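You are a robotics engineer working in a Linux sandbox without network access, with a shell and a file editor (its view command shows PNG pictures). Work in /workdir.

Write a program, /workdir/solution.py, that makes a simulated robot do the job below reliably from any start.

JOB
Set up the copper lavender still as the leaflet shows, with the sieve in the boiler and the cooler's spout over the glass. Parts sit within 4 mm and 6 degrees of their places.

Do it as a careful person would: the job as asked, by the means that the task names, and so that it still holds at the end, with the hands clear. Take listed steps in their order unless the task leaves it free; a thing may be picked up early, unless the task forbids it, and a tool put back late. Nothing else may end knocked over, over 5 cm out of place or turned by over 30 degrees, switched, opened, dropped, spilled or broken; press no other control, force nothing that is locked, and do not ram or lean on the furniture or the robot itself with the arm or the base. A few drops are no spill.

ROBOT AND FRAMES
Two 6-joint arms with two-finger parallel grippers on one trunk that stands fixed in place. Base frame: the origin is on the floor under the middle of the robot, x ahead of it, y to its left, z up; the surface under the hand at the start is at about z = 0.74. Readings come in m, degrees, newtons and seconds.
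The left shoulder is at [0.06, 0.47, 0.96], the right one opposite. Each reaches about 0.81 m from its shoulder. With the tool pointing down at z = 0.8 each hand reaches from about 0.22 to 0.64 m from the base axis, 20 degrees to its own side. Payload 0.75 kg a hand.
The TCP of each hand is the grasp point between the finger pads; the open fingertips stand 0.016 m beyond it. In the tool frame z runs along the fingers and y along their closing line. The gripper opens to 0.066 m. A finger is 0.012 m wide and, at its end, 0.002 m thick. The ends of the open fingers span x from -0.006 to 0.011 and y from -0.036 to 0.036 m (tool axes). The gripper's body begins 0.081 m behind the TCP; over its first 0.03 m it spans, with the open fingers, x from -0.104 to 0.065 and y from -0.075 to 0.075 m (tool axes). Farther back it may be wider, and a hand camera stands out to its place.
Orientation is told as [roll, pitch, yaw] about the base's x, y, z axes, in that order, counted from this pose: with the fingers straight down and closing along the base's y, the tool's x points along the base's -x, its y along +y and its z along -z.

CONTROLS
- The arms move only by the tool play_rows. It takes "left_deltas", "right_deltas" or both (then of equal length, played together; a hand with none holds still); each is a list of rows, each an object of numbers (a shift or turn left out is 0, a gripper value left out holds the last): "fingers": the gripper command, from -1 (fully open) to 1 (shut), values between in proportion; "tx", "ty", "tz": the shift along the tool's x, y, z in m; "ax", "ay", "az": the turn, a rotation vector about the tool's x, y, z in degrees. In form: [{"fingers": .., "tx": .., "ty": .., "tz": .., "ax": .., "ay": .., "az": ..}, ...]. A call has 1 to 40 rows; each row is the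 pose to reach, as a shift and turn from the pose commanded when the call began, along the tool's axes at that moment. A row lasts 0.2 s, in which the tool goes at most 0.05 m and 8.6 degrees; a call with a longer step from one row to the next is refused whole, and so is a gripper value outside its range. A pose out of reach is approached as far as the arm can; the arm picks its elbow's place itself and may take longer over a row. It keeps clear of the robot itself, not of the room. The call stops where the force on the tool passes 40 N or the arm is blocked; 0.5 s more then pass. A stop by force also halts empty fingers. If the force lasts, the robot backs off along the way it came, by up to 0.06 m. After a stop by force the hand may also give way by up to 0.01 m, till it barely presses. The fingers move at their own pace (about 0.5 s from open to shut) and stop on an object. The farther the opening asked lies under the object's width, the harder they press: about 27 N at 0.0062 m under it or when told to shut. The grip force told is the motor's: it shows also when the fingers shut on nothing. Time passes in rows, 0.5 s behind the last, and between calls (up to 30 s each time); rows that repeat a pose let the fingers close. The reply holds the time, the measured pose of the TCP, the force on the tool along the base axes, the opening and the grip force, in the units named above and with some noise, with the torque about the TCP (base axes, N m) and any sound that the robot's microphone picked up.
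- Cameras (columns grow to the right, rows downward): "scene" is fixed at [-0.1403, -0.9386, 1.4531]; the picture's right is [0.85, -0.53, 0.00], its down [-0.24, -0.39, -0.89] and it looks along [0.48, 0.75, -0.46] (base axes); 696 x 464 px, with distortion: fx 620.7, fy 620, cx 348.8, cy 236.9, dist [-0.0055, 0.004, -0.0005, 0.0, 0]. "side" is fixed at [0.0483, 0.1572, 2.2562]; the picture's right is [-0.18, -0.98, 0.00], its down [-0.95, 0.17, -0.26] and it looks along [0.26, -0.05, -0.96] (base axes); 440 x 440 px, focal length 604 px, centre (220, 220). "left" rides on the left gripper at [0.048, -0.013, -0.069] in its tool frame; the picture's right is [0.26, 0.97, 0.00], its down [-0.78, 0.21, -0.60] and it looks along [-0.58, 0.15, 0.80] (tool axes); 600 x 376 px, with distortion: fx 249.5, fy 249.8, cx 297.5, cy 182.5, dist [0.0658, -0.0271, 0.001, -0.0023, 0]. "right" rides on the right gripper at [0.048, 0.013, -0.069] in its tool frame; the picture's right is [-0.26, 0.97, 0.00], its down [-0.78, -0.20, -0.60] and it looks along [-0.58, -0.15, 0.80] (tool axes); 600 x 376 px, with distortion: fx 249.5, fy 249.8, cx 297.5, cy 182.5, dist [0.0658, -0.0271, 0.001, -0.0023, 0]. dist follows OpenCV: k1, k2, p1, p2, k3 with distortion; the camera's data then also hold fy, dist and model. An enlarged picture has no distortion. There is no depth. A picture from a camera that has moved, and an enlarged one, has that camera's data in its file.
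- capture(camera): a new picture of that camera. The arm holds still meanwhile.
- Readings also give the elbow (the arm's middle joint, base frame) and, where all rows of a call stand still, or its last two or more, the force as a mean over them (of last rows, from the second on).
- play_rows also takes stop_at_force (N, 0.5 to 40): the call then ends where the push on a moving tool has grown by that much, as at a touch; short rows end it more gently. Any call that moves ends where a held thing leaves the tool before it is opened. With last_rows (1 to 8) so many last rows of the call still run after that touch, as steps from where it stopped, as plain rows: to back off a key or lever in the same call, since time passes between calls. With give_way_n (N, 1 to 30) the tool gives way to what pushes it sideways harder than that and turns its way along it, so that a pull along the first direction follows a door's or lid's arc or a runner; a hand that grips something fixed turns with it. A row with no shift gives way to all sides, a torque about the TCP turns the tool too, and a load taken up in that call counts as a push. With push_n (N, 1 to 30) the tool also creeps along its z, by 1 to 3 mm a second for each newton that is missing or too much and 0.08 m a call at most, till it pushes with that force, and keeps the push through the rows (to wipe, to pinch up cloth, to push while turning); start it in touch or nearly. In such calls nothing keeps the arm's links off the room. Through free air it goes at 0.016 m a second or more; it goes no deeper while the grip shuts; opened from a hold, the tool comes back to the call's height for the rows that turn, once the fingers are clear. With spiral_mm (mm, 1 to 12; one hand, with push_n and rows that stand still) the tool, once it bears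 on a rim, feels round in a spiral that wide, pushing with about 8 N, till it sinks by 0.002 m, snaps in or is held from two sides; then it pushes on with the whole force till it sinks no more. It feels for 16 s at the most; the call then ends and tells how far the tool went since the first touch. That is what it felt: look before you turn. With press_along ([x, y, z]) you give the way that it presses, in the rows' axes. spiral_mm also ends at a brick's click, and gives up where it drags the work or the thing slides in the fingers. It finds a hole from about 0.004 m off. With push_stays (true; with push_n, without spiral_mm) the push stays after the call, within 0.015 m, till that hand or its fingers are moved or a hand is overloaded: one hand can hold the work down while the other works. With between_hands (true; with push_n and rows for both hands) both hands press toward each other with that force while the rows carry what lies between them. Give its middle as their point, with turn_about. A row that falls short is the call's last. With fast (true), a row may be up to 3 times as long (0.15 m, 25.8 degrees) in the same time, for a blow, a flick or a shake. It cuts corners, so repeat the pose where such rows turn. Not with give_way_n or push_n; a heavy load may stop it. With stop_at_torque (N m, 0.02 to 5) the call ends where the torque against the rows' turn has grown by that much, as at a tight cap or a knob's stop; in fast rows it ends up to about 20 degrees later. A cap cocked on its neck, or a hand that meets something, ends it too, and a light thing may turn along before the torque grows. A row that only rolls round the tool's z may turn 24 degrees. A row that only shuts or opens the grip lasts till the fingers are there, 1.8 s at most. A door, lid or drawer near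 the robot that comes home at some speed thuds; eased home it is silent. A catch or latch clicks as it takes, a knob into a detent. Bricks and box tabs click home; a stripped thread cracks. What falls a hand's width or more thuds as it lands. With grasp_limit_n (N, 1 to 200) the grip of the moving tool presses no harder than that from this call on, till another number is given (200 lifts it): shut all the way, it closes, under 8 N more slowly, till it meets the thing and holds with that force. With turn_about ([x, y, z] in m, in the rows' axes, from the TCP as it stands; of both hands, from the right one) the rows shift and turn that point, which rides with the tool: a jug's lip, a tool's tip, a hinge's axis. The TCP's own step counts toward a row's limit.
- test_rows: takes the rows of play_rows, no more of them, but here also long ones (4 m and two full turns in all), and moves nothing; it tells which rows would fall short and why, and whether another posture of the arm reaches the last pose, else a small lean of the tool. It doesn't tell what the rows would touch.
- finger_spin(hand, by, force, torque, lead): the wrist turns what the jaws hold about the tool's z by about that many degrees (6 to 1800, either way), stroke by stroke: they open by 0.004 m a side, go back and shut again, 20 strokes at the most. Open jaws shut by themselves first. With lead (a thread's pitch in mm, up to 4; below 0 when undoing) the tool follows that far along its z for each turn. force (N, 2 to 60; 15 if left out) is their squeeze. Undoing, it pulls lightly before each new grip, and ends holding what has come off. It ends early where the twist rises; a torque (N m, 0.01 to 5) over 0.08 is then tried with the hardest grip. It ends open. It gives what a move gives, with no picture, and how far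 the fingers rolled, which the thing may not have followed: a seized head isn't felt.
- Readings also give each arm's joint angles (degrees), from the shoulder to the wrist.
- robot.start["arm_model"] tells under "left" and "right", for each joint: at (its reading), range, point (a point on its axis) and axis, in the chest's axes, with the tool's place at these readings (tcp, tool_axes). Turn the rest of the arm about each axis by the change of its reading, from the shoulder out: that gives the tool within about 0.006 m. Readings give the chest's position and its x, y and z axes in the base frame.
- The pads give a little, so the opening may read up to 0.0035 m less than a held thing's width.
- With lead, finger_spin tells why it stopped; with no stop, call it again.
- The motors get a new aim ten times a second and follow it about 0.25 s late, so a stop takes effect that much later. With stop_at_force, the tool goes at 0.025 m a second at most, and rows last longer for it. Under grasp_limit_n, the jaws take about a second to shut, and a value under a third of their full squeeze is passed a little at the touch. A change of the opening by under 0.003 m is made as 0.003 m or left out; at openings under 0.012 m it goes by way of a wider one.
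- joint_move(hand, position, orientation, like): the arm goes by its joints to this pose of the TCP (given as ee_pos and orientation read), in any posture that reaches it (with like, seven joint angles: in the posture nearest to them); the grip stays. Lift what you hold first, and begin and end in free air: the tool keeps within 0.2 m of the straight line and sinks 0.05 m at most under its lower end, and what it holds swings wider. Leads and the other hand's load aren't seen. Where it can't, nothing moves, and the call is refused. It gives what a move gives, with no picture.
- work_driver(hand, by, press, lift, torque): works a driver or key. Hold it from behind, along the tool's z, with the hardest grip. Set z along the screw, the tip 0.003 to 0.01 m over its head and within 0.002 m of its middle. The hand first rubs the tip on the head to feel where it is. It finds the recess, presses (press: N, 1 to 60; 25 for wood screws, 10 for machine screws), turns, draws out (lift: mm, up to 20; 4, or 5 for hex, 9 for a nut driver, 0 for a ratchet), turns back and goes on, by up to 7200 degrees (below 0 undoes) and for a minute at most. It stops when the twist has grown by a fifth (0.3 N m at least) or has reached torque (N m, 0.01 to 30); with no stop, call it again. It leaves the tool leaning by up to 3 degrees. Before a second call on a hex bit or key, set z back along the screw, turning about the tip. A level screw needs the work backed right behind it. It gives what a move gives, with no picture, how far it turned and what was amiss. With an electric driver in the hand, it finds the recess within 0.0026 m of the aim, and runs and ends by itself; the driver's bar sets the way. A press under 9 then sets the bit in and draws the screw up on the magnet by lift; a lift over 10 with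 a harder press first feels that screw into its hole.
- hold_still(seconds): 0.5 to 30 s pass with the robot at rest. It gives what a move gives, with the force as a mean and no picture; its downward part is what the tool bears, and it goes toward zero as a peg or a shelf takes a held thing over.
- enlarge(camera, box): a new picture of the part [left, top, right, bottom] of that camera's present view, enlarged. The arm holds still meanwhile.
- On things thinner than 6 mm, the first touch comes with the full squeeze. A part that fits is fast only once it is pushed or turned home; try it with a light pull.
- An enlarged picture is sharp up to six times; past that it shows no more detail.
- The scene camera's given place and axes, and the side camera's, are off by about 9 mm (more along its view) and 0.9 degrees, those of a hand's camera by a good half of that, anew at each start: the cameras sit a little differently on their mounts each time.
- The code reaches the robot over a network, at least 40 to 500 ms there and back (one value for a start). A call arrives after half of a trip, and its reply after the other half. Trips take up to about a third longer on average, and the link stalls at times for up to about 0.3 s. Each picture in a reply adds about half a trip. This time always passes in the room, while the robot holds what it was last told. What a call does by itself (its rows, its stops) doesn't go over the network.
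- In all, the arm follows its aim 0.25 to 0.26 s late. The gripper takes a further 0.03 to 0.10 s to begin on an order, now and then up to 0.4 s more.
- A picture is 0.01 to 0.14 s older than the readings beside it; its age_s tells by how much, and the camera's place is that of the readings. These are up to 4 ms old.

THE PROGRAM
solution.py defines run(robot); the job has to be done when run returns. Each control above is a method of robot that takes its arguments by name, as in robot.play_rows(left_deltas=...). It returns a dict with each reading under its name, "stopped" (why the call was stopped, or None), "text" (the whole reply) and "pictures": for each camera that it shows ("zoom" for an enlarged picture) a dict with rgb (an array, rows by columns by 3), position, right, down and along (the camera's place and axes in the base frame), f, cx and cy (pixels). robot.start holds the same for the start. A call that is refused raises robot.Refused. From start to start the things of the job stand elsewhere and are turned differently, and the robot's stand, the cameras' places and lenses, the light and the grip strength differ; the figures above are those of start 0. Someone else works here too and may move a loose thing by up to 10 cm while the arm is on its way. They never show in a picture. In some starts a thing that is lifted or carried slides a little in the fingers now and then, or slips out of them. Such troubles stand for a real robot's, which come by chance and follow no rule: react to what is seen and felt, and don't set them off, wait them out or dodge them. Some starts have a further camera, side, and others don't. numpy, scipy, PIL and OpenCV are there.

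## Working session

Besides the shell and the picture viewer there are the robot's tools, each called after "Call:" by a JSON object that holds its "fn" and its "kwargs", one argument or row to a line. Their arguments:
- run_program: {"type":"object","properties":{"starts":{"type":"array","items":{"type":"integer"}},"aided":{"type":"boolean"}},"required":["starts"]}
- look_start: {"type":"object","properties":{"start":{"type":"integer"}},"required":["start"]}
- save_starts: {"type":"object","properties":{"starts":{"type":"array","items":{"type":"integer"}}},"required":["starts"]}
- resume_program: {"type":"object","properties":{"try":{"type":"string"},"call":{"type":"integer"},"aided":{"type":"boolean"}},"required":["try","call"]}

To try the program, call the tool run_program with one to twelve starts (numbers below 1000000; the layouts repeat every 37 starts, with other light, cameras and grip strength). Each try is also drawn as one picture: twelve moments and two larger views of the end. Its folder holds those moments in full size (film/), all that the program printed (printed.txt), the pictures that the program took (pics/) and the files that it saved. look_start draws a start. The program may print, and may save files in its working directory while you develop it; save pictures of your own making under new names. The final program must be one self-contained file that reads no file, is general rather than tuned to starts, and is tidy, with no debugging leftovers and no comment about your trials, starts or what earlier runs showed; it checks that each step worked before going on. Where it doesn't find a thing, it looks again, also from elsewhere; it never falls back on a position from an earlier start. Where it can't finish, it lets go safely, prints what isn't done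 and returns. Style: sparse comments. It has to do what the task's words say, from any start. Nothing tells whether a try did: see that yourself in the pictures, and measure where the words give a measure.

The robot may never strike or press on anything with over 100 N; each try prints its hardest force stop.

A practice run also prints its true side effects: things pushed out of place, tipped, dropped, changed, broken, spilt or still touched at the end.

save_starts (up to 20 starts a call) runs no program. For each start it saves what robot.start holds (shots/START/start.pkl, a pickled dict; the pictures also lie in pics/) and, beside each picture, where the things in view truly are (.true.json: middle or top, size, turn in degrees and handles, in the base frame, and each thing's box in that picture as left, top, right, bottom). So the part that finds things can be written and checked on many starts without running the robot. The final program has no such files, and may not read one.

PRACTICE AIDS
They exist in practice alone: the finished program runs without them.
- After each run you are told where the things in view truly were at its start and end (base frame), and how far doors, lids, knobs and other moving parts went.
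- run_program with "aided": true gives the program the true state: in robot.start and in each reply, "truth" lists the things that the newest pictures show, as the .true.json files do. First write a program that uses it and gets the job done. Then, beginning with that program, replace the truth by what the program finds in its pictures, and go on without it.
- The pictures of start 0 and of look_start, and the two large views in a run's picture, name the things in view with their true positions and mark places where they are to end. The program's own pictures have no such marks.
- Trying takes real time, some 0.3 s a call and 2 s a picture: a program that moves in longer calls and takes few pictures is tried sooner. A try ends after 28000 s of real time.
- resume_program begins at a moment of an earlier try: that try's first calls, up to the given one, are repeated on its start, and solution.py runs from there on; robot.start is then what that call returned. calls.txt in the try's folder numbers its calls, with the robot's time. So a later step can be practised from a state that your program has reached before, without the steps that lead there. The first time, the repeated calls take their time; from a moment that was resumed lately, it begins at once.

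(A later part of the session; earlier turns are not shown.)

```bash
cd /workdir; sed -n 1,36p runs/025_start418/dbg.txt | cut -c1-220; echo ...; sed -n 150,340p runs/025_start418/dbg.txt | cut -c1-220
```

```text
[10] right mount [-3.57  3.32  2.51 -0.07 -0.14  0.4 ] 0.7206365584085358
[11] right stand [ 0.585 -0.025  0.747] [0.37 0.33 0.22]
[12] support 0.6192218404217962
[20] left mount [ 1.2   5.15  9.06  0.69  0.33 -0.01] 0.7093765549839817
[21] left stand [ 0.548 -0.011  0.741] [0.41 0.36 0.2 ]
[22] support 0.5722635385431364
[26] right observe [-2.2 -0.2 -0.2  0.1 -0.2 -0. ] sd [0.3 0.3 0.3 0.1 0.1 0. ] | board 0.71/429 | stand 0.59/1116
[29] right observe [-1.3  0.3 -1.   0.2  0.1  0.1] sd [1.  1.1 1.  0.2 0.1 0.1] | board 0.58/372
[32] right observe [ 1.3 -5.2  1.2  0.5  0.4  0.1] sd [1.2 1.6 1.5 0.3 0.2 0.1] | board 0.58/527
[35] right observe [-0.4  0.3 -0.6 -0.1 -0.1 -0.1] sd [0.5 0.4 0.4 0.1 0.1 0. ] | board 0.73/336 | stand 0.61/881
[39] left observe [ 2.7  1.   0.6  0.1 -0.  -0. ] sd [0.4 0.3 0.4 0.  0.1 0. ] | board 0.61/334 | stand 0.61/1771
[42] left observe [ 1.4 -0.4 -0.9 -0.1 -0.   0. ] sd [0.9 0.7 0.7 0.1 0.1 0.1] | board 0.65/281 | stand 0.60/512
[45] left observe [-2.9 -1.1  0.8  0.1  0.1  0.1] sd [0.9 0.5 1.1 0.1 0.1 0.1] | board 0.44/511 | stand 0.57/290
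[48] left observe [-0.2 -0.4 -0.9 -0.   0.1  0.3] sd [0.6 0.4 0.6 0.1 0.1 0. ] | board 0.44/606 | stand 0.62/892
[48] found cooler 0.60 [ 0.664 -0.232  0.788] tilt 0 [ 0. -0.  1.] 
[48] found boiler 0.57 [0.693 0.229 0.784] tilt 0 [-0. -0.  1.] 
[48] found thermometer 0.56 [ 0.367 -0.114  0.753] tilt 0 [0. 0. 1.] 
[48] found spirit burner 0.50 [0.42  0.166 0.769] tilt 0 [-0.  0.  1.] 
[48] found column 0.49 [0.567 0.221 0.775] tilt 0 [-0. -0.  1.] 
[48] found collecting glass 0.45 [ 0.386 -0.262  0.764] tilt 0 [ 0. -0.  1.] 
[48] found onion head 0.45 [0.462 0.336 0.776] tilt 22 [-0.   0.4  0.9] 
[48] unpropped sieve 0.34 [ 0.549 -0.199  0.773] [-0.1  0.6 -0.8]
[48] unpropped sieve 0.38 [ 0.555 -0.209  0.779] [ 0.5  0.2 -0.9]
[48] found cooling coil 0.43 [ 0.546 -0.215  0.799] tilt 0 [-0. -0.  1.] 
[52] right observe [ 4.2 -3.6  0.7 -0.   0.4 -0.3] sd [0.3 0.3 0.3 0.  0.1 0. ] | board 0.76/445 | stand 0.57/1173 | swan nec 0.58/342 | cooler 0.59/303 | cooling  0.46/624
[55] right observe [ 0.   0.2  0.2  0.1 -0.1  0.1] sd [0.6 0.7 0.5 0.1 0.1 0.1] | board 0.71/247 | swan nec 0.62/390 | cooler 0.68/307
[58] right observe [ 0.5  0.  -0.1  0.1  0.1 -0.2] sd [0.7 0.8 0.5 0.1 0.1 0.1] | board 0.63/229 | stand 0.48/105 | collecti 0.57/13 | cooling  0.41/257
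[61] right observe [ 0.4 -1.2 -0.7 -0.1  0.   0.1] sd [0.4 0.6 0.5 0.1 0.1 0.1] | board 0.61/587 | stand 0.59/670 | swan nec 0.60/120 | cooler 0.62/69 | thermome 0.67/115 | spirit b 0.57/64 | column 0.56/70 | collecti 0.
[64] right observe [-0.3 -0.1 -0.5 -0.1 -0.1 -0. ] sd [0.2 0.2 0.2 0.  0.1 0. ] | board 0.87/148 | stand 0.65/1793 | cooler 0.40/13 | boiler 0.51/377 | column 0.65/244 | cooling  0.42/104
[68] left observe [ 0.4 -1.9 -0.2 -0.2 -0.2 -0.4] sd [0.4 0.5 0.4 0.1 0.1 0.1] | board 0.85/241 | stand 0.63/486 | boiler 0.55/486 | spirit b 0.51/51 | column 0.47/530 | onion he 0.58/291
[71] left observe [ 0.6  0.4 -0.8  0.3  0.1 -0. ] sd [0.4 0.9 0.8 0.1 0.1 0.1] | board 0.61/353 | stand 0.66/55 | boiler 0.54/184 | thermome 0.69/29 | spirit b 0.38/107 | column 0.55/364 | onion he 0.47/249
[74] left observe [-0.8  0.4 -0.8 -0.1 -0.1  0. ] sd [0.3 0.6 0.6 0.1 0.1 0.1] | board 0.46/334 | stand 0.60/1562 | swan nec 0.54/86 | cooler 0.57/76 | thermome 0.66/26 | spirit b 0.46/242 | cooling  0.30/194
[74] found sieve 0.54 [0.393 0.019 0.763] tilt 18 [-0.3 -0.   1. ] 
[77] left observe [ 0.5  0.7  0.7 -0.2 -0.2 -0.1] sd [0.4 0.3 0.3 0.1 0.1 0.1] | board 0.63/94 | stand 0.63/700 | cooler 0.36/14 | thermome 0.67/24 | collecti 0.63/44 | sieve 0.54/55
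[81] left observe [ 0.1  0.   0.2 -0.   0.   0. ] sd [0.5 0.4 0.4 0.1 0.1 0.1] | board 0.59/165 | stand 0.64/362 | boiler 0.48/57 | column 0.51/148 | onion he 0.42/72
[81] found spirit burner 0.60 [0.421 0.166 0.769] tilt 0 [ 0. -0.  1.] 
...
[336] ===== cooler  506.4
[336] plan cooler  right set down [ 0.52 -0.43  0.74] tilt 0 cost 7.7 width 52 tilts 20o 20o drop 0.0 [  57. -131.] [ 90. -45.]
[341] right observe [-0.  -0.4  0.2  0.3  0.   0.1] sd [0.3 0.2 0.2 0.1 0.1 0.1] | board 0.91/88 | stand 0.71/334 | swan nec 0.89/48 | cooling  0.44/393 | collecti 0.47/130 | cooler 0.78/544 [ 0.3 -0.2  0.2 -0.  -0.   3.
[344] right observe [-0.3 -0.   0.1  0.1  0.   0.1] sd [0.3 0.2 0.2 0.1 0.1 0.1] | board 0.80/60 | stand 0.63/255 | swan nec 0.91/18 | cooling  0.30/419 | collecti 0.56/25 | cooler 0.00/554 [ 0.   0.2 -0.  -0.  -0.  -0.1
[344] the cooler isn't where it was
[349] right observe [ 0.6 -0.   0.2  0.1 -0.1  0.2] sd [0.3 0.2 0.4 0.1 0.1 0.1] | board 0.53/262 | stand 0.52/159 | swan nec 0.60/320 | collecti 0.60/64
[352] right observe [0.  0.2 0.2 0.1 0.  0.1] sd [0.5 0.4 0.3 0.1 0.1 0.1] | board 0.69/334 | swan nec 0.58/179 | cooling  0.42/384
[352] found cooler 0.66 [ 0.625 -0.236  0.788] tilt 0 [ 0. -0.  1.] unsure
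[355] right observe [-0.2  0.1 -0.4  0.  -0.  -0.1] sd [0.4 0.4 0.4 0.1 0.1 0.1] | board 0.77/258 | swan nec 0.74/262
[355] found cooler 0.65 [ 0.634 -0.229  0.788] tilt 0 [-0.  0.  1.] unsure
[358] right observe [-0.6 -0.5 -0.1  0.1  0.1  0.2] sd [0.3 0.3 0.3 0.1 0.1 0. ] | board 0.69/350 | stand 0.31/188 | swan nec 0.75/464 | cooling  0.43/591
[358] found cooler 0.62 [ 0.634 -0.229  0.788] tilt 0 [-0.  0.  1.] 
[358] ===== cooler  564.4
[358] plan cooler  right set down [ 0.52 -0.43  0.74] tilt 0 cost 7.6 width 52 tilts 20o 20o drop 0.0 [  59. -107.] [ 84. -31.]
[363] right observe [ 0.2 -0.3 -0.   0.1  0.1  0.1] sd [0.1 0.2 0.1 0.1 0.1 0. ] | board 0.84/150 | stand 0.56/444 | swan nec 0.72/94 | thermome 0.31/15 | cooling  0.39/641 | collecti 0.44/143 | cooler 0.79/539 [ 0.1 -0.
[366] right observe [ 0.2 -0.3 -0.2  0.1 -0.  -0. ] sd [0.1 0.2 0.1 0.1 0.1 0. ] | board 0.77/111 | stand 0.61/339 | swan nec 0.73/95 | cooling  0.43/730 | collecti 0.47/60 | cooler 0.71/552 [-0.  -0.4 -0.  -0.   0.   0.
[368] right observe [-0.1 -0.1  0.1  0.1 -0.  -0. ] sd [0.1 0.2 0.1 0.1 0.1 0.1] | board 0.76/57 | stand 0.63/227 | swan nec 0.65/29 | cooling  0.37/408 | collecti 0.49/19 | cooler 0.76/274 [-0.2  0.  -0.  -0.  -0.   0. 
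[370] closed cooler 0.0516 22.9 [-0.2 -0.8  1.  -0.  -0.1 -0.3]
[373] right observe [ 0.  -0.1 -0.3  0.1 -0.  -0. ] sd [0.2 0.2 0.1 0.1 0.1 0.1] | board 0.74/94 | stand 0.63/232 | swan nec 0.70/74 | cooling  0.36/470 | collecti 0.48/38 | cooler 0.75/556 [ 0.   0.1 -0.1  0.3  0.4 -0.3
[374] the right arm stopped: stopped in row 8 (right hand): the held thing left the tool; the commanded pose is now the measured one
[378] right observe [-0.3  0.2 -0.3 -0.1  0.1 -0.1] sd [0.3 0.2 0.3 0.1 0.1 0. ] | board 0.68/234 | stand 0.58/432 | swan nec 0.02/249 | cooling  0.46/682 | spirit b 0.24/22 | collecti 0.41/53 | boiler 0.47/74 | column 0
[381] right observe [-0.3 -0.1 -0.5  0.1 -0.1  0.1] sd [0.2 0.3 0.2 0.1 0.1 0. ] | board 0.68/412 | stand 0.52/414 | swan nec 0.09/269 | cooling  0.43/743 | spirit b 0.36/25 | collecti 0.39/96 | boiler 0.74/18
[384] right observe [-0.4  0.5 -0.2 -0.1 -0.1 -0.2] sd [0.3 0.4 0.4 0.1 0.1 0. ] | board 0.54/566 | stand 0.51/429 | swan nec 0.04/301 | thermome 0.58/44 | cooling  0.42/547 | boiler 0.40/81 | column 0.22/51 | onion he 0
[387] right observe [ 0.4 -0.4  0.7 -0.1  0.1  0.1] sd [0.3 0.2 0.4 0.  0.1 0. ] | board 0.69/625 | stand 0.53/532 | swan nec 0.10/364 | thermome 0.61/92 | cooling  0.37/532 | spirit b 0.24/18 | collecti 0.20/24 | boiler
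[387] found cooler 0.52 [ 0.601 -0.303  0.78 ] tilt 90 [ 0.6 -0.8  0. ] unsure
[390] right observe [-0.1  0.6  0.4 -0.1  0.1  0. ] sd [0.4 0.3 0.3 0.1 0.1 0. ] | board 0.73/429 | stand 0.57/850 | swan nec 0.07/361 | cooling  0.45/440 | spirit b 0.48/26 | collecti 0.37/129 | boiler 0.52/68 | column 
[390] found cooler 0.56 [ 0.62  -0.29   0.773] tilt 90 [ 0.6 -0.8  0. ] unsure
[393] right observe [-0.2 -0.4  0.3  0.1 -0.1  0.1] sd [0.3 0.4 0.3 0.1 0.1 0. ] | board 0.68/592 | stand 0.59/656 | swan nec 0.08/296 | cooling  0.43/543 | spirit b 0.33/14 | collecti 0.44/200 | boiler 0.67/27
[393] found cooler 0.56 [ 0.62  -0.29   0.773] tilt 90 [ 0.6 -0.8  0. ] 
[396] right observe [ 0.2 -0.2  0.5  0.1  0.4  0. ] sd [0.2 0.3 0.2 0.1 0.1 0.1] | board 0.48/278 | stand 0.57/259 | swan nec 0.09/412 | cooling  0.50/304 | collecti 0.28/21 | boiler 0.71/22
[399] right observe [-0.9  0.1  0.4 -0.  -0.  -0. ] sd [0.3 0.1 0.3 0.1 0.1 0. ] | board 0.65/329 | stand 0.54/497 | swan nec 0.02/393 | cooling  0.45/118 | boiler 0.43/79 | column 0.29/97 | onion he 0.33/75
[399] found cooler 0.58 [ 0.619 -0.291  0.772] tilt 90 [ 0.6 -0.8  0. ] 
[399] ===== cooler  651.4
[399] no grip brings the cooler to its place
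[402] right observe [ 0.   0.2 -0.1  0.1 -0.   0.2] sd [0.4 0.4 0.3 0.1 0.1 0.1] | board 0.76/393 | stand 0.63/37 | cooling  0.43/636 | cooler 0.56/332
[405] right observe [ 0.2  0.6 -0.1 -0.  -0.1  0.1] sd [0.5 0.5 0.3 0.1 0.1 0.1] | board 0.69/466 | cooler 0.63/343
[409] right observe [-0.5 -0.7 -0.2 -0.1  0.3  0.1] sd [0.4 0.3 0.3 0.  0.  0. ] | board 0.67/755 | stand 0.49/354 | thermome 0.57/14 | cooling  0.29/318 | spirit b 0.28/37 | collecti 0.50/35 | boiler 0.30/89 | column 0.
[412] right observe [-0.1 -0.1  0.2 -0.2  0.   0.1] sd [0.4 0.2 0.3 0.  0.1 0. ] | board 0.68/817 | stand 0.55/506 | cooling  0.35/285 | collecti 0.35/73 | boiler 0.41/107 | column 0.18/90 | onion he 0.28/31 | cooler 0.6
[412] unpropped swan neck 0.43 [ 0.646 -0.463  0.78 ] [-0.9  0.4 -0.2]
[412] unpropped swan neck 0.42 [ 0.671 -0.461  0.781] [-0.8  0.5 -0.3]
[412] unpropped swan neck 0.42 [ 0.64  -0.449  0.756] [ 0.3  0.9 -0.2]
[412] unpropped swan neck 0.35 [ 0.656 -0.464  0.785] [-0.8  0.5 -0.3]
[412] unpropped swan neck 0.41 [ 0.646 -0.46   0.781] [ 0.9 -0.4  0.2]
[415] right observe [ 0.2  0.   0.4 -0.   0.1 -0. ] sd [0.3 0.3 0.3 0.  0.1 0. ] | board 0.85/262 | stand 0.64/893 | cooling  0.44/717 | spirit b 0.18/47 | collecti 0.34/131 | boiler 0.54/166 | column 0.32/63 | onion he 
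[418] right observe [-0.6  0.  -0.2  0.  -0.1  0. ] sd [0.6 0.3 0.5 0.1 0.1 0. ] | board 0.70/482 | stand 0.50/288 | cooling  0.41/189 | spirit b 0.32/19 | collecti 0.42/43 | boiler 0.49/70 | column 0.30/60 | onion he 0.
[421] right observe [ 2.2  0.9  0.8  0.6 -0.5 -0.1] sd [0.4 0.5 0.7 0.1 0.1 0. ] | board 0.60/678 | stand 0.62/248 | thermome 0.51/36 | cooling  0.55/52 | cooler 0.63/115
[424] right observe [ 0.7  0.2 -0.2  0.3  0.   0. ] sd [0.3 0.4 0.5 0.  0.1 0. ] | board 0.56/739 | stand 0.54/890 | thermome 0.61/99 | cooling  0.42/492 | spirit b 0.20/70 | collecti 0.46/123 | boiler 0.44/98 | column 0
[427] right observe [-0.4 -0.1 -0.4 -0.1  0.   0. ] sd [0.2 0.3 0.3 0.  0.1 0. ] | board 0.83/210 | stand 0.58/1194 | cooling  0.38/304 | spirit b 0.43/43 | collecti 0.43/155 | boiler 0.52/286 | column 0.35/248 | onion h
[431] left observe [ 0.2  1.   0.4  0.   0.  -0. ] sd [0.6 0.3 0.6 0.1 0.1 0. ] | board 0.75/402 | stand 0.60/505 | thermome 0.31/24 | cooling  0.12/15 | spirit b 0.31/55 | collecti 0.41/20 | boiler 0.67/39
[434] left observe [ 1.7  0.7 -0.2 -0.2  0.2 -0. ] sd [0.4 0.4 0.7 0.  0.1 0. ] | board 0.71/647 | stand 0.55/638 | thermome 0.53/31 | cooling  0.20/80 | spirit b 0.38/16 | collecti 0.45/61 | cooler 0.31/37
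[437] left observe [ 0.1 -0.3  0.1  0.  -0.   0. ] sd [0.4 0.3 0.3 0.1 0.1 0. ] | board 0.79/237 | stand 0.53/690 | thermome 0.76/66 | cooling  0.39/355 | spirit b 0.57/11 | collecti 0.48/166 | boiler 0.63/183 | column 0
[437] found swan neck 0.40 [ 0.641 -0.443  0.749] tilt 91 [ 0.1  1.  -0. ] 
[441] right observe [-0.1 -0.7  0.2  0.   0.   0. ] sd [0.5 0.4 0.4 0.1 0.1 0.1] | board 0.72/418 | stand 0.51/245 | spirit b 0.29/22 | collecti 0.49/16 | boiler 0.23/37 | column 0.16/40 | onion he 0.29/35 | cooler 0.59/
[444] right observe [-0.7 -0.3 -0.7 -0.1  0.2  0.1] sd [0.6 0.5 0.5 0.1 0.1 0.1] | board 0.64/332 | cooler 0.65/288
[444] found swan neck 0.43 [ 0.641 -0.444  0.748] tilt 93 [ 0.1  1.  -0.1] 
[447] right observe [ 0.3  0.4 -0.8  0.1 -0.   0. ] sd [0.2 0.3 0.4 0.1 0.1 0.1] | board 0.70/483 | swan nec 0.26/72
[450] right observe [ 0.1  0.2  0.1  0.  -0.   0.1] sd [0.4 0.4 0.3 0.1 0.1 0.1] | board 0.69/373 | swan nec 0.33/339
[450] found cooler 0.59 [ 0.619 -0.291  0.773] tilt 90 [ 0.6 -0.8  0. ] 
[450] ===== cooler  796.0
[450] plan cooler  right set down [ 0.45 -0.51  0.74] tilt 0 cost 9.7 width 52 tilts 31o 60u drop 0.0 [59. 50.] [ 97. 153.]
[454] right observe [-0.4  0.4  0.4 -0.1 -0.   0.1] sd [0.2 0.2 0.2 0.1 0.1 0. ] | board 0.68/309 | swan nec 0.47/213 | cooler 0.56/401 [-0.   0.6 -0.4  1.6 -1.1  0.3]
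[457] right observe [-0.1 -0.   0.  -0.  -0.  -0. ] sd [0.2 0.1 0.1 0.1 0.1 0. ] | board 0.67/262 | swan nec 0.56/127 | cooler 0.56/394 [ 0.2 -0.4  0.3 -0.5 -0.4 -0.1]
[459] right observe [ 0.1 -0.1  0.  -0.  -0.  -0. ] sd [0.2 0.1 0.2 0.1 0.1 0.1] | board 0.70/140 | swan nec 0.78/16 | cooler 0.60/195 [ 0.  -0.   0.3 -0.1 -0.  -0.1]
[461] closed cooler 0.0518 22.1 [ 1.  -0.1  0.1 -0.2 -0.1 -0.2]
[464] right observe [0.1 0.2 0.2 0.  0.  0.1] sd [0.2 0.1 0.2 0.1 0.1 0.1] | board 0.63/199 | swan nec 0.56/68 | cooler 0.59/352 [ 0.6 -0.  -0.4  0.  -0.2 -0.1]
[467] right observe [0. 0. 0. 0. 0. 0.] sd [0.9 0.8 0.8 0.2 0.2 0.2] | cooler 0.54/356 [-0.2 -0.2  0.4 -0.   1.6  0.9]
[470] let go cooler [ 2.1  0.2  0.8 -0.  -0.1  0.1]
[476] right observe [0. 0. 0. 0. 0. 0.] sd [0.8 0.8 0.7 0.2 0.2 0.2]
[479] right observe [ 0.  -0.2 -0.1 -0.1  0.  -0. ] sd [0.7 0.8 0.8 0.2 0.2 0.2] | swan nec 0.25/68
[479] found cooler 0.56 [ 0.457 -0.526  0.776] tilt 0 [0. 0. 1.] 
[479] ===== cooler  855.1
[479] plan cooler  right seat cost 1.5 width 52 tilts 50o 50o drop 0.0 [ 79. -18.] [56. 93.]
[483] right observe [ 0.7  0.  -0.1  0.  -0.1 -0. ] sd [0.6 0.6 0.4 0.2 0.2 0.2] | swan nec 0.47/93 | cooler 0.70/682 [-0.   0.8  0.1  0.  -0.1  0.3]
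[486] right observe [ 0. -0.  0. -0. -0. -0.] sd [0.5 0.5 0.3 0.2 0.2 0.2] | cooler 0.70/628 [-0.   0.  -0.   0.   0.   0.1]
[488] right observe [ 0.1 -0.1  0.1  0.  -0.   0. ] sd [0.5 0.5 0.3 0.2 0.2 0.2] | cooler 0.76/288 [-0.1  0.1 -0.  -0.   0.   0. ]
[491] closed cooler 0.0511 22.6 [-0.1  0.3 -0.3  0.  -0.1  0. ]
[494] right observe [0. 0. 0. 0. 0. 0.] sd [0.7 0.6 0.6 0.2 0.2 0.2] | cooler 0.73/584 [-0.   0.   0.  -0.  -0.1 -0. ]
[495] the right arm stopped: stopped in row 12 (right hand): the held thing left the tool; the commanded pose is now the measured one
[502] right observe [-0.  -0.6  0.4  0.   0.   0. ] sd [0.3 0.3 0.3 0.  0.  0.1] | board 0.63/191 | stand 0.55/1098 | thermome 0.62/65 | cooling  0.47/741 | spirit b 0.29/99 | collecti 0.47/191 | boiler 0.46/84 | column 
[505] right observe [-0.1 -0.   0.3  0.  -0.1  0.1] sd [0.6 0.6 0.6 0.1 0.1 0.1] | board 0.77/297 | swan nec 0.37/387
[508] right observe [ 1.1  0.4  0.  -0.   0.1 -0.1] sd [0.4 0.6 0.5 0.1 0.1 0.1] | board 0.67/319 | stand 0.61/125 | cooling  0.42/239 | collecti 0.46/52 | swan nec 0.36/224
[511] right observe [ 0.4 -0.5  0.   0.   0.   0. ] sd [0.3 0.5 0.4 0.  0.  0.1] | board 0.68/588 | stand 0.57/694 | thermome 0.63/108 | cooling  0.39/437 | spirit b 0.43/18 | collecti 0.45/151 | boiler 0.39/90 | column 
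[515] left observe [ 0.5  1.   0.2  0.   0.2 -0. ] sd [0.3 0.3 0.3 0.  0.1 0. ] | board 0.72/339 | stand 0.59/744 | thermome 0.57/55 | cooling  0.40/64 | spirit b 0.51/48 | collecti 0.42/71 | boiler 0.50/243 | column 0.3
[518] left observe [ 0.2 -0.  -0.3 -0.2  0.2 -0. ] sd [0.6 0.4 0.6 0.1 0.1 0.1] | board 0.75/304 | stand 0.51/384 | spirit b 0.19/39 | boiler 0.47/90 | column 0.19/95 | onion he 0.44/66
[521] left observe [ 0.7  0.1  0.4 -0.   0.1  0.1] sd [0.4 0.6 0.5 0.1 0.1 0.1] | board 0.71/416 | stand 0.53/33 | thermome 0.67/35 | boiler 0.36/37 | column 0.26/54 | onion he 0.32/88
[525] right observe [-0.4  0.   0.2 -0.1  0.   0.1] sd [0.4 0.3 0.3 0.1 0.1 0. ] | board 0.81/307 | stand 0.56/875 | spirit b 0.35/12 | collecti 0.40/104 | boiler 0.61/85 | column 0.35/58 | onion he 0.41/82
[525] unpropped cooler 0.40 [0.71  0.284 0.825] [ 0.6 -0.1  0.8]
[525] unpropped cooler 0.35 [0.746 0.411 0.809] [-0.6  0.  -0.8]
[525] unpropped cooler 0.39 [0.716 0.288 0.824] [-0.5  0.  -0.9]
[525] not found: cooler
[528] right observe [ 0.4  0.6  0.2 -0.1 -0.1 -0.1] sd [0.4 0.4 0.3 0.1 0.1 0.1] | board 0.78/253 | stand 0.53/84 | cooling  0.45/206 | swan nec 0.39/331
[531] right observe [ 0.1 -0.5  0.6  0.   0.1  0.1] sd [0.4 0.3 0.4 0.1 0.1 0.1] | board 0.61/561 | stand 0.59/143 | thermome 0.50/35 | cooling  0.46/200 | swan nec 0.41/354
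[534] right observe [-0.  -0.  -0.4  0.1  0.1 -0. ] sd [0.4 0.4 0.6 0.1 0.1 0. ] | board 0.61/654 | stand 0.59/241 | cooling  0.38/389 | boiler 0.28/31 | column 0.20/36 | onion he 0.34/46 | swan nec 0.38/313
[537] right observe [-0.1 -0.2  0.1  0.   0.1 -0. ] sd [0.5 0.4 0.5 0.  0.1 0. ] | board 0.57/524 | stand 0.52/556 | cooling  0.33/445 | spirit b 0.29/53 | collecti 0.32/91 | boiler 0.46/127 | column 0.26/130 | onion he 
[537] found cooler 0.62 [ 0.475 -0.508  0.776] tilt 0 [0. 0. 1.] 
[540] right observe [-0.5  0.3 -0.2  0.1  0.2 -0.1] sd [0.6 0.5 0.6 0.1 0.1 0.1] | board 0.62/132 | stand 0.68/37 | cooling  0.41/200 | swan nec 0.37/283
[543] right observe [-0.   0.2 -0.3  0.1 -0.  -0. ] sd [0.5 0.5 0.6 0.1 0.1 0.1] | board 0.61/162 | cooling  0.44/60 | swan nec 0.34/145
[543] found cooler 0.63 [ 0.475 -0.507  0.776] tilt 0 [ 0. -0.  1.] 
[543] ===== cooler  986.1
[543] plan cooler  right seat cost 0.8 width 52 tilts 60u 60u drop 0.0 [  81. -146.] [  86. -105.]
[548] right observe [ 0.2 -0.3 -0.3  0.  -0.1  0.1] sd [0.4 0.4 0.2 0.  0.1 0.1] | board 0.60/395 | stand 0.55/279 | thermome 0.40/27 | cooling  0.39/455 | collecti 0.11/41 | boiler 0.13/60 | column 0.15/118 | onion he 0
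[551] right observe [ 0.2 -0.1 -0.4  0.  -0.   0. ] sd [0.3 0.3 0.2 0.  0.1 0.1] | board 0.57/297 | stand 0.53/182 | cooling  0.37/368 | collecti 0.30/47 | boiler 0.10/48 | column 0.12/113 | onion he 0.23/88 | swan nec 0
[553] right observe [ 0.1 -0.1  0.3  0.1  0.   0. ] sd [0.3 0.4 0.2 0.1 0.1 0.1] | board 0.56/155 | stand 0.67/31 | cooling  0.22/33 | boiler 0.12/13 | column 0.12/43 | onion he 0.23/36 | swan nec 0.54/64 | cooler 0.61/1
[556] closed cooler 0.0516 22.2 [-0.2  0.1 -0.3  0.1 -0.  -0. ]
[559] right observe [ 0.2 -0.2 -0.1 -0.1 -0.1  0.1] sd [0.3 0.4 0.2 0.1 0.1 0.1] | board 0.62/280 | stand 0.63/170 | cooling  0.44/137 | column 0.23/19 | onion he 0.39/47 | swan nec 0.66/51 | cooler 0.56/299 [ 0.1  0.  -
[562] right observe [ 0.2  0.1  0.1 -0.   0.  -0. ] sd [0.5 0.5 0.4 0.1 0.2 0.2] | boiler 0.41/171 | column 0.38/129 | onion he 0.65/16 | cooler 0.53/298 [ 0.1 -0.  -0.  -0.1  0.1  0.1]
[566] right observe [-0.1 -0.3 -0.2 -0.2  0.   0. ] sd [0.5 0.5 0.3 0.1 0.2 0.2] | boiler 0.43/172 | column 0.36/65 | onion he 0.70/33 | cooler 0.53/297 [ 0.  0. -0. -0. -0.  0.]
[572] right observe [ 0.1 -0.2 -0.1 -0.   0.  -0. ] sd [0.4 0.4 0.2 0.1 0.2 0.1] | board 0.87/13 | stand 0.38/29 | boiler 0.54/173 | column 0.26/40 | onion he 0.77/44 | cooler 0.53/294 [-0.1  0.  -0.  -0.1  0.7  0.1]
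[572] down cooler 0.0 [ 0.1 -0.3  0.3 -0.5  0.5  0.1]
[572] let go cooler [ 0.1 -0.3  0.3 -0.5  0.5  0.1]
[578] right observe [-0.2  0.5  0.  -0.1  0.   0.1] sd [0.2 0.2 0.3 0.1 0.  0. ] | board 0.93/208 | stand 0.42/1332 | thermome 0.46/24 | spirit b 0.15/28 | collecti 0.45/288 | boiler 0.58/243 | column 0.50/108 | onion he
[581] right observe [-0.1  0.3  0.2  0.  -0.1 -0. ] sd [0.2 0.2 0.2 0.  0.1 0. ] | board 0.78/234 | stand 0.41/1041 | cooling  0.55/87 | collecti 0.50/260 | boiler 0.56/147 | column 0.32/97 | onion he 0.26/31
[581] found cooler 0.73 [ 0.591 -0.095  0.868] tilt 0 [-0.  0.  1.] 
[581] misfit cooler [ 0.7  0.4  0.2 -0.1 -0.1 -0.6] True
[584] right observe [-0.7 -1.2  0.8 -0.1 -0.1  0.1] sd [0.3 0.3 0.4 0.1 0.1 0.1] | board 0.75/248 | stand 0.53/722 | thermome 0.64/36 | spirit b 0.15/33 | collecti 0.36/63 | boiler 0.39/77 | column 0.26/67 | onion he 0.3
[587] right observe [ 0.1 -0.6  0.9 -0.  -0.1 -0. ] sd [0.3 0.3 0.3 0.1 0.  0.1] | board 0.90/185 | stand 0.58/812 | collecti 0.35/184 | boiler 0.46/22 | column 0.30/49 | onion he 0.33/50 | cooler 0.42/106
[587] found cooling coil 0.53 [ 0.546 -0.217  0.799] tilt 0 [-0. -0.  1.] 
[587] ===== cooling coil  1057.7
[587] plan cooling coil  right seat cost 0.7 width 22 tilts 60o 60o drop 0.0 [72. 58.] [60. 86.]
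[592] right observe [-0.3 -0.6 -0.1  0.1  0.  -0. ] sd [0.2 0.2 0.2 0.1 0.1 0.1] | board 0.75/147 | stand 0.68/388 | thermome 0.53/128 | collecti 0.39/36 | cooling  0.46/884 [ 0.3  0.1 -0.1  0.   0.   2.3]
[595] right observe [ 0.1 -0.2  0.3  0.1 -0.   0. ] sd [0.2 0.2 0.2 0.1 0.1 0.1] | board 0.67/96 | stand 0.72/352 | thermome 0.55/121 | collecti 0.41/41 | cooling  0.46/900 [-0.1 -0.1  0.1  0.1  0.  -0.1]
[597] right observe [-0.1 -0.1  0.1  0.  -0.   0. ] sd [0.2 0.2 0.2 0.1 0.1 0.1] | board 0.93/36 | stand 0.74/240 | thermome 0.49/55 | collecti 0.50/36 | cooling  0.42/407 [ 0.  -0.2  0.1  0.  -0.   0.2]
[600] closed cooling coil 0.0209 22.1 [-0.9  0.2 -0.2  0.   0.1 -0.1]
[603] right observe [-0.2  0.1 -0.1  0.   0.  -0.1] sd [0.3 0.2 0.2 0.1 0.1 0.1] | board 0.80/80 | stand 0.68/441 | thermome 0.52/115 | collecti 0.40/127 | cooling  0.45/562 [ 0.2  0.1  0.3 -0.1 -0.3 -0.4]
[606] right observe [ 0.1  0.   0.9 -0.3  0.1  0. ] sd [0.2 0.2 0.3 0.1 0.1 0. ] | board 0.92/185 | stand 0.63/286 | collecti 0.44/205 | boiler 0.46/95 | column 0.43/203 | onion he 0.52/168 | cooler 0.50/112 | cooling  0
[609] right observe [ 0.3  0.1  0.5 -0.  -0.1  0.1] sd [0.2 0.2 0.2 0.1 0.1 0. ] | board 0.91/175 | stand 0.62/291 | collecti 0.46/206 | boiler 0.49/118 | column 0.45/241 | onion he 0.47/122 | cooler 0.59/140 | cooling  
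[614] right observe [-0.2 -0.5  0.1 -0.1  0.1  0. ] sd [0.2 0.2 0.2 0.1 0.  0. ] | board 0.93/168 | stand 0.64/342 | collecti 0.48/199 | boiler 0.57/194 | column 0.49/243 | onion he 0.43/59 | cooler 0.64/153 | cooling  0
[614] down cooling coil 0.05600000000000001 [ 0.7 -2.  -5.7 -0.5  0.3 -0.1]
[617] right observe [ 0.2  0.2  0.1 -0.   0.   0. ] sd [0.2 0.1 0.2 0.1 0.  0. ] | board 0.93/172 | stand 0.61/396 | collecti 0.48/156 | boiler 0.62/233 | column 0.49/172 | onion he 0.36/31 | cooler 0.68/164 | cooling  0
[617] down cooling coil 0.031000000000000007 [ 1.1 -2.6 -3.6 -1.  -0.2 -0.1]
[620] right observe [ 0.1  0.2 -0.1  0.   0.   0.1] sd [0.1 0.1 0.2 0.1 0.1 0. ] | board 0.93/175 | stand 0.60/463 | collecti 0.48/115 | boiler 0.67/221 | column 0.48/85 | cooler 0.61/170 | cooling  0.54/299 [-0.1 -0.3  
[620] down cooling coil 0.0 [-2.   2.  -0.3  0.5  1.8  0. ]
[620] let go cooling coil [-2.   2.  -0.3  0.5  1.8  0. ]
[625] right observe [-0.1  0.   0.1 -0.   0.  -0.2] sd [0.1 0.1 0.2 0.  0.  0. ] | board 0.93/160 | stand 0.59/855 | collecti 0.51/274 | boiler 0.67/183 | column 0.46/74 | cooler 0.73/541 | cooling  0.57/336 [-0.9  0.5 -
[625] misfit cooling coil [-0.4  0.2 -0.2 -1.1  0.1 -0. ] True
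[628] right observe [-0.3 -0.1  0.1  0.1  0.1  0.1] sd [0.7 0.6 0.7 0.1 0.1 0.1] | board 0.66/103
[631] right observe [-0.2 -0.2 -0.2 -0.   0.1  0.1] sd [0.7 0.5 0.6 0.1 0.1 0.1] | board 0.82/236
[631] found swan neck 0.41 [ 0.641 -0.444  0.747] tilt 93 [ 0.1  1.  -0.1] 
[631] ===== swan neck  1118.8
[631] plan swan neck  right set down [ 0.55 -0.32  0.75] tilt 0 cost 37.3 width 12 tilts 3o 90o drop 0.0 [  64. -166.] [ 65. 136.]
[636] right observe [-0.  -0.1  0.4  0.1 -0.1  0. ] sd [0.3 0.3 0.5 0.2 0.1 0.1] | board 0.59/257 | swan nec 0.62/333 [ 1.3  0.8 -3.9 -3.7  7.1  0.7]
[639] right observe [0.3 0.2 0.1 0.1 0.  0. ] sd [0.4 0.3 0.4 0.2 0.1 0.1] | board 0.61/174 | swan nec 0.67/345 [ 0.1 -0.6 -1.3  2.2  0.6 -0.3]
[641] right observe [-0.4 -0.2 -0.2  0.1 -0.   0. ] sd [0.5 0.3 0.4 0.2 0.1 0.1] | board 0.66/111 | swan nec 0.58/164 [ 0.6  0.2  0.1  0.9 -0.2  0.4]
[647] closed swan neck 0.011 22.2 [-2.7 -4.3 -3.3 -0.1  0.9  0.3]
[650] right observe [-0.  -0.2 -0.1 -0.  -0.   0. ] sd [0.7 0.4 0.6 0.2 0.2 0.2] | board 0.50/36 | swan nec 0.52/146 [-2.5 -1.4 -1.3  0.8 -2.5 -0.7]
[650] the swan neck has shifted in the fingers
[651] plan swan neck held right set down [ 0.55 -0.32  0.75] tilt 0 cost 25.3 width 12 tilts 6u 89o drop 0.0 [  50. -166.] [ 68. 136.]
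[659] witness [ 0.1 -1.3 -0.3  0.1  0.1 -0. ] | board 0.75/297 | stand 0.45/76 | thermome 0.00/0 | spirit b 0.00/0 | collecti 0.00/0 | boiler 0.00/0 | sieve 0.00/0 | column 0.00/0 | onion he 0.00/0 | cooler 0.57/212 | co
[659] right observe [ 1.1 -0.3  2.8  0.2 -0.2  0.1] sd [0.3 0.3 0.2 0.  0.1 0.1] | board 0.72/345 | stand 0.62/852 | spirit b 0.41/80 | collecti 0.61/90 | boiler 0.38/67 | column 0.12/15 | onion he 0.35/40 | cooler 0.52/
[659] rival 18.0 0.52 > 0.38 [ 0.5  1.1 -6.6  0.4  8.8  0.2]
[659] the swan neck has shifted in the fingers
[660] no grip brings the swan neck to its place
[660] no grip brings the swan neck to its place
[660] no grip brings the swan neck to its place
[660] no grip brings the swan neck to its place
[660] no grip brings the swan neck to its place
[660] no grip brings the swan neck to its place
[660] no grip brings the swan neck to its place
[660] no grip brings the swan neck to its place
[660] no grip brings the swan neck to its place
[660] no grip brings the swan neck to its place
[660] no grip brings the swan neck to its place
[660] no grip brings the swan neck to its place
[660] no grip brings the swan neck to its place
[660] no grip brings the swan neck to its place
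[660] no grip brings the swan neck to its place
[660] no grip brings the swan neck to its place
[667] Not done: swan neck, thermometer
[667] t 1680.509963274002 407.891546313 1251.4 327.08
```

View /workdir/runs/025_start418/film.png

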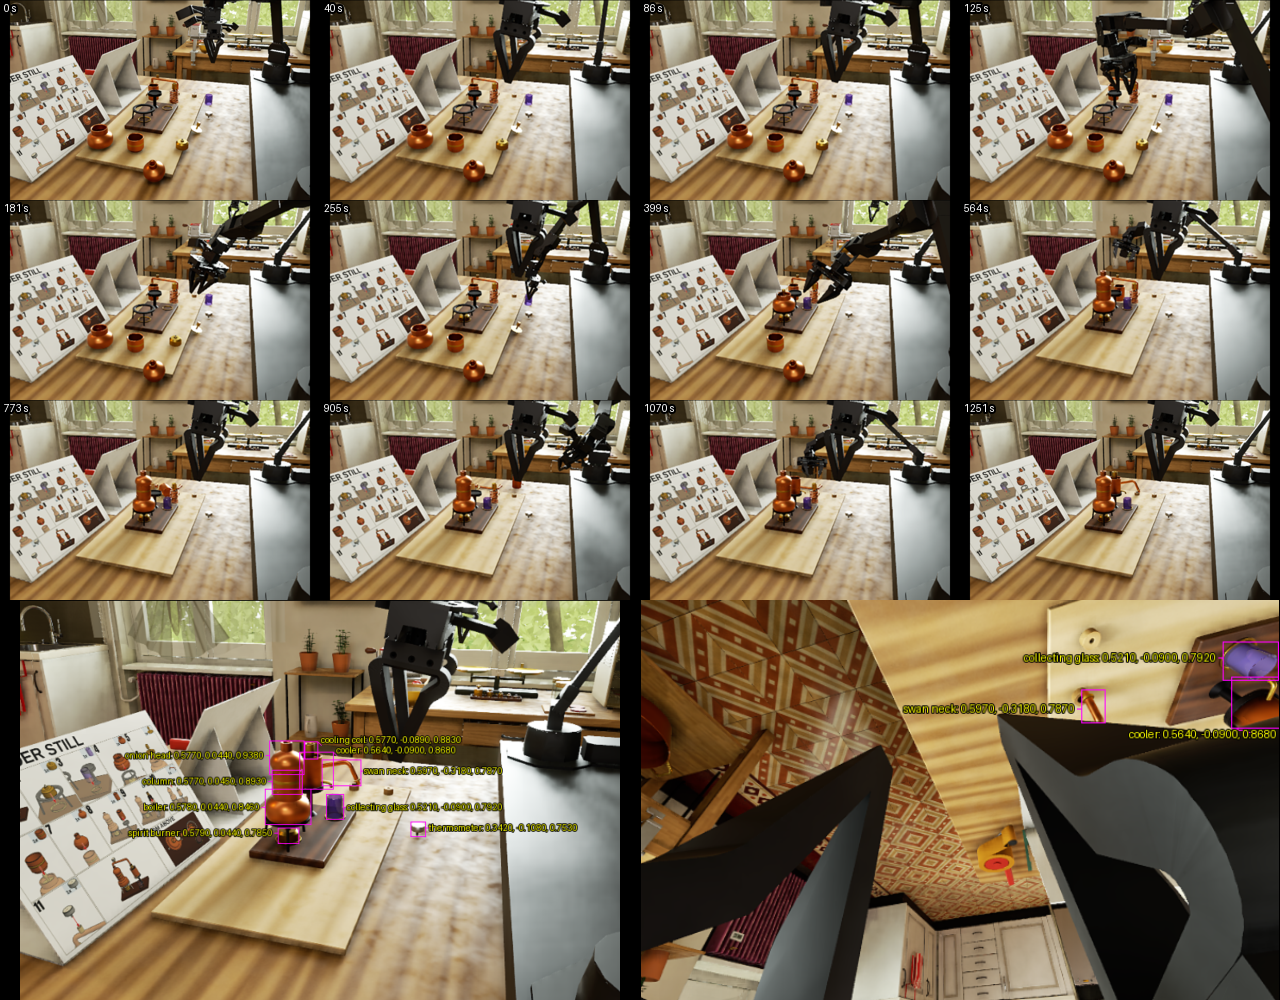

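```bash
cd /workdir; cat tools/replay.py tools/o5.py tools/mkres.py; cat src/b_shapes.py | sed -n 60,167p
```

```text
from dev import *
import S
def read_log(run):
    out=[]; f=open(glob.glob(f'/workdir/runs/*{run}/log.pkl')[-1] if not os.path.exists(run) else run,'rb')
    while True:
        try: out.append(pickle.load(f))
        except EOFError: return out
def log_of(r,s): return read_log('/workdir/runs/%03d_start%d/log.pkl'%(r,s))
class Done(BaseException): pass
class Replay:
    class Refused(Exception): pass
    def __init__(s,L,upto=1e9): s.L=L; s.i=1; s.start=L[0][2]; s.upto=upto
    def __getattr__(s,n):
        def f(**k):
            if s.i>=min(len(s.L),s.upto): raise Done('end')
            m,kk,r=s.L[s.i]
            if m!=n: raise Done(f'diverged at {s.i}: {n} vs {m}')
            s.i+=1
            if 'refused' in r: raise s.Refused(r['refused'])
            return r
        return f
def pics(L,idx,out='../view/a.png',cols=2,scale=1):
    ims=[]
    for i in idx:
        im=list(L[i][2]['pictures'].values())[0]['rgb'].copy(); cv2.putText(im,str(i),(4,16),0,.6,(0,0,0),3); cv2.putText(im,str(i),(4,16),0,.6,(255,255,255),1); ims.append(im)
    mont(ims,out,cols,scale)
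def shots(L,a,b): return [i for i in range(a,min(b+1,len(L))) if L[i][0] in('capture','enlarge')]
if __name__=='__main__':
    r,s,a,b=map(int,sys.argv[1:5]); L=log_of(r,s); idx=shots(L,a,b)
    if len(sys.argv)>5: idx=[i for i in idx if L[i][0]=='capture']
    pics(L,idx,cols=3 if len(idx)>4 else 2,scale=.7 if len(idx)>4 else 1)
    for i in range(a,min(b+1,len(L))):
        n,k,x=L[i]
        if 't' in x and n=='play_rows':
            h=list(k)[0].split('_')[0]; print(i,h,len(k[h+'_deltas']),'t',x['t'],'w',x[h+'_gripper_width'],'F',x[h+'_grasp_force'],x[h+'_contact_force'],x['stopped'] or '',[l for l in x['text'].split('\n') if 'sound' in l.lower()])
def commands(L):
    """absolute commanded poses for each play_rows call"""
    C={}; out={}
    for i,(n,k,r) in enumerate(L):
        if n=='joint_move' and 'refused' not in r: C[k['hand']]=pose(k['position'],Rotation.from_euler('xyz',k['orientation'],degrees=True).as_matrix()@FINGERS_DOWN)
        if n=='play_rows':
            h=list(k)[0].split('_')[0]; out[i]=np.array([C[h]@pose([d['tx'],d['ty'],d['tz']],turn(np.array([d['ax'],d['ay'],d['az']])*DEG)) for d in k[h+'_deltas']]); C[h]=out[i][-1]
    return out
def rerun(r,s,upto=1e9,script=None,quiet=True):
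    """runs the solution.py of that try on its log; returns the module's namespace"""
    L=log_of(r,s); src=open('/workdir/runs/%03d_start%d/solution.py'%(r,s)).read() if script is None else script
    ns={'__name__':'x'}; here=os.getcwd(); os.chdir('/tmp'); exec(compile(src,'solution.py','exec'),ns); os.chdir(here)
    R=Replay(L,upto); ns['Rec']=lambda r:r; ns['print']=(lambda *a:None) if quiet else (lambda *a:print('[%d]'%R.i,*a)); ns['KEEP']=True
    class Seen(dict):
        def append(s,x):
            s[R.i]=x
            for k in list(s)[:-14]: del s[k]
    ns['SEEN']=Seen(); C=ns['Cell']; init=C.__init__
    def init2(self,robot): ns['cell']=self; init(self,robot)
    C.__init__=init2
    try: ns['run'](R)
    except Done as e: print(e)
    return ns
def show(ns,keys,which=(0,1),out='../view/a.png',cols=2,scale=1):
    ims=[overlay(v,ns['SEEN'][k][1],1,label=str(k)) for k in keys for j,v in enumerate(ns['SEEN'][k][0]) if j in which]
    mont(ims,out,cols,scale)
from replay import *
import S
st=pickle.load(open('st221.pkl','rb'))
L=log_of(20,221)
c=Cell(Replay(L))
c.board=Body('board',BOARD,st['board']); c.stand=Body('stand',STAND,st['stand'])
for n,(T,s) in st['parts'].items(): c.parts[n]=Part(n,T); c.parts[n].seated=s
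for a,(x,q,m) in zip(c.arms,st['arms']): a.x=x; a.q=q; a.mount.T=m; a.renew()
p=c.parts['collecting glass']
print(p.T.round(3), c.arms[0].x[12:15])
for k in range(6):
    t=time.time(); h=plan(c,p); print('%.1fs'%(time.time()-t), (h.arm.joints(p.T@h.grip)/DEG).round())
    h.arm.setbacks.append(h.arm.joints(p.T@h.grip))
import sys,subprocess
r,s,n=map(int,sys.argv[1:4])
open('/tmp/xres.py','w').write(open('/workdir/tools/x6.py').read().replace('Rec(robot)','Rec(Resumed(robot))')+f'''
class Resumed:
    def __init__(s,r):
        s.r=r; s.Refused=r.Refused; s.f=open('/workdir/runs/{r:03d}_start{s}/log.pkl','rb'); s.start=pickle.load(s.f)[2]; s.i=0
    def __getattr__(s,n):
        def f(**k):
            if s.i>={n}: return getattr(s.r,n)(**k)
            s.i+=1; m,kk,out=pickle.load(s.f); assert m==n,(s.i,m,n)
            if 'refused' in out: raise s.Refused(out['refused'])
            return out
        return f
''')
subprocess.run([sys.executable,'/workdir/tools/mk.py','/tmp/xres.py'])
        self.balance, self.grips, self.round = np.array(balance) * MM, grips, is_round


def girth(r, z, reach=9, cost=0.0):
    return r, (0, 0, z), EZ, reach, cost


KIT = {
    "spirit burner": Kind(
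        [Turned([(0, 0), (20, 0), (21, 1), (21, 18), (16, 23), (6, 23), (5, 28), (2.8, 28), (2.2, 34), (0, 34)])],
        "stand", placed(*TRIPOD, 16), 4, (0, 0, 11),
        [girth(21, 11), girth(5.5, 26.5, 14, 0.5), girth(2.6, 32, 13.5, 1.5), girth(2.6, 33.5, 12.5, 1.8),
         girth(2.6, 35, 11.5, 2.1)], clear=52),
    "collecting glass": Kind(
        [Turned([(0, 0), (17, 0), (18, 1), (18, 47.1), (16.5, 48.2), (15, 47.1), (15, 3.6), (0, 3.6)])],
        "stand", placed(*GLASS_RING, 16), 4, (0, 0, 21), [girth(18, 36), girth(18, 24, cost=0.3)]),
    "boiler": Kind(
        [Turned([(0, 0), (31, 0), (33, 2), (33, 4), (40.2, 6.9, 0), (43.6, 13, 0), (43.6, 27, 0), (40.1, 38.2, 0),
                 (28, 46.2), (28, 64.2), (25.5, 64.2), (24.1, 62.5), (24.1, 50.2), (18, 50.2), (18, 47, 0),
                 (30, 30, 0), (30, 5, 0), (0, 5)])],
        "stand", placed(*TRIPOD, 62), 6, (0, 0, 27), [girth(28, 56, 11)]),
    "sieve": Kind(
        [Turned([(0, 0), (21.6, 0), (22.9, 1.5), (22.9, 2.8), (2.9, 2.8), (2.9, 19), (5, 19), (6.5, 20.6),
                 (6.5, 32, 0), (5, 33.8), (0, 33.8)])],
        "boiler", placed(0, 0, 50), 14, (0, 0, 9),
        [girth(6.5, 26.5, 10), girth(6.5, 28, 13.5, 3), girth(22.9, 2, 11, 4)]),
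    "column": Kind(
        [Turned([(21.4, 0), (22, 0), (23.4, 1.6), (23.4, 8), (28, 8), (28, 24), (28.4, 27, 0), (28, 30),
                 (28, 46.1), (25.5, 46.1), (24.1, 44.4), (24.1, 8.2), (21.4, 8.2)])],
        "boiler", placed(0, 0, 56), 8, (0, 0, 23), [girth(28, 34), girth(28, 23, cost=0.3)], clear=28),
    "onion head": Kind(
        [Turned([(0, 8), (21.4, 8), (21.4, 0), (22, 0), (23.4, 1.4), (23.4, 8), (28, 8), (28, 11.2, 0),
                 (31.1, 18.3, 0), (31.1, 26, 0), (25.2, 35.8, 0), (14.7, 42, 0), (11, 44.3), (11, 60.2),
                 (8.6, 60.2), (6.6, 58.2), (6.6, 44.3), (0, 44.3)])],
        "column", placed(0, 0, 38), 8, (0, 0, 24), [girth(11, 52.5, 10), girth(31, 22, 11, 2.5)]),
    "cooler": Kind(
        [Turned([(0, 0), (24.5, 0), (25.9, 1.4), (25.9, 69.8), (27, 71), (26.1, 72.2), (23.8, 72.2),
                 (22.6, 70.4), (22.6, 55, 0), (0, 55)]),
         Pipe([(24, 0, 15.7), (43.5, 0, 14.1), (48, 0, 9.4), (49.7, 0, 1.9)], 2.4)],
        "stand", placed(*PEDESTAL, 80, 180), 7, (1, 0, 32), [girth(26, 58), girth(26, 40, cost=0.4)], is_round=False),
    "cooling coil": Kind(
        [Turned([(0, 0), (20.1, 0), (21.3, 1.8), (21.3, 4), (3.1, 4), (3.1, 65.5), (8.7, 65.5, 0), (10.85, 68.4, 0),
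                 (10.85, 78.6), (10.85, 94.3), (8.5, 94.3), (6.6, 92.2), (6.6, 78.2), (0, 78.2)]), helix()],
        "cooler", placed(0, 0, 4), 68, (0, 0, 42),
        [girth(11, 84), girth(11, 89, 12, 2), girth(21.3, 42, cost=0.8), girth(21.3, 18, 12, 3)]),
    "swan neck": Kind(
        [Pipe([(0, 0, 15)] + arc(16, 53.5, 16, 180, 93) + arc(124.7, 65.2, 10.3, 93, 0) + [(135, 0, 53)], 5.8),
         plug(0, 0), plug(135, 38),
         Turned([(0, 79), (6.7, 79, 0), (6.7, 96), (4.6, 96), (3.2, 94.2), (3.2, 80), (0, 80)], (105, 0, 0))],
        "cooling coil", None, 12, (62, 0, 60),
        [(5.8, (x, 0, 68.7 + 0.055 * x), unit([1, 0, 0.055]), reach, cost)
         for x, reach, cost in ((62, 8, 0), (44, 8, 1), (80, 8, 1), (62, 12.5, 2), (26, 12.5, 3))]
        + [(6.7, (105, 0, 89), EZ, 12, 2), (5.8, (0, 0, 36), EZ, 12, 3), (6, (135, 0, 44), EZ, 12.5, 4)],
        is_round=False),
    "thermometer": Kind(
        [Turned([(0, 0), (0.8, 0), (2.3, 3, 0), (2.3, 14), (14, 14), (15, 15), (15, 25, 0), (14, 26.1), (0, 26.1)])],
        "swan neck", placed(105, 0, 82), 14, (0, 0, 19),
        [girth(15, 20, 11), girth(15, 17, 12, 0.7), girth(15, 20, 13.5, 3)]),
}
BURNER, GLASS, COOLER, NECK = (KIT[n] for n in ("spirit burner", "collecting glass", "cooler", "swan neck"))
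NECK_MARKS = np.array([(0, 0, -10), (0, 0, 10), (0, 0, 40), (135, 0, 28), (135, 0, 48), (105, 0, 90)]) * MM
GLASS_INSIDE = Shape(hoop(15, 3.6), hoop(15, 47.1))

# What has to come off before a part can be lifted from its seat.
ABOVE = {"spirit burner": "boiler", "collecting glass": "cooler", "boiler": "sieve", "sieve": "column",
         "column": "onion head", "onion head": "swan neck", "cooler": "cooling coil", "cooling coil": "swan neck",
         "swan neck": "thermometer"}


# ---------------------------------------------------------------- the hand (mm, tool axes)

FULL_OPENING = 0.066
PAD_X = 4.0
GRIP_POINT = np.array([PAD_X, 0, 9]) * MM
FINGER_SECTIONS = [(16, (-0.7, 9.2), (0.05, 1.8)), (-40, (-20.8, 20.5), (5.6, 26.4))]


def finger(side):
    blade = [(x, side * y, z) for z, xs, ys in FINGER_SECTIONS for x in xs for y in ys]
    root = [(x, side * y, z) for x, z in ((-22, -39), (21.5, -39), (29, -49), (29, -57), (22, -72), (-30, -72))
            for y in (4, 32)]
    return Shape(Hull(blade, step=1.0), Hull(root, drawn=False))


def finger_points(side):
    out = []
    for back in (0, 3, 6, 10, 14, 19, 24, 30, 36, 43, 50, 58, 67, 77):
        x0, x1 = -0.7 - 0.36 * back, 9.2 + 0.29 * back
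        y0, y1 = 0.1 * back, min(1.8 + 0.44 * back, 30)
        out += [(x0 + a * (x1 - x0), side * (y0 + b * (y1 - y0)), 16 - back, 0)
                for a in (0, 0.5, 1) for b in (0, 0.5, 1) if (a, b) != (0.5, 0.5)]
    return np.array(out) * MM


FINGERS = {side: finger(side) for side in (-1, 1)}
FINGER_BALLS = {side: finger_points(side) for side in (-1, 1)}
PALM_BALLS = np.array(
    [(x, y, -90, 17) for x in (-12, 14) for y in range(-66, 67, 22)]
    + [(x, y, z, 15) for x in (38, 57) for y in (-15, 15) for z in (-77, -95)]
    + [(x, y, z, 17) for x in (-42, -70, -97) for y in (-14, 14) for z in (-102, -126)]
    + [(0, 0, z, 44) for z in (-125, -150, -175, -200)]) * MM
PALM = Shape(box((-32, 34), (-86, 86), (-110, -70)), box((20, 76), (-34, 34), (-114, -58)),
             box((-118, -25), (-35, 35), (-147, -82)), box((-46, 46), (-46, 46), (-245, -100)))


def hand_balls(opening):
    """Balls (x, y, z, radius) that fill the hand."""
    return np.concatenate([PALM_BALLS] + [b + [0, side * opening / 2, 0, 0] for side, b in FINGER_BALLS.items()])
```

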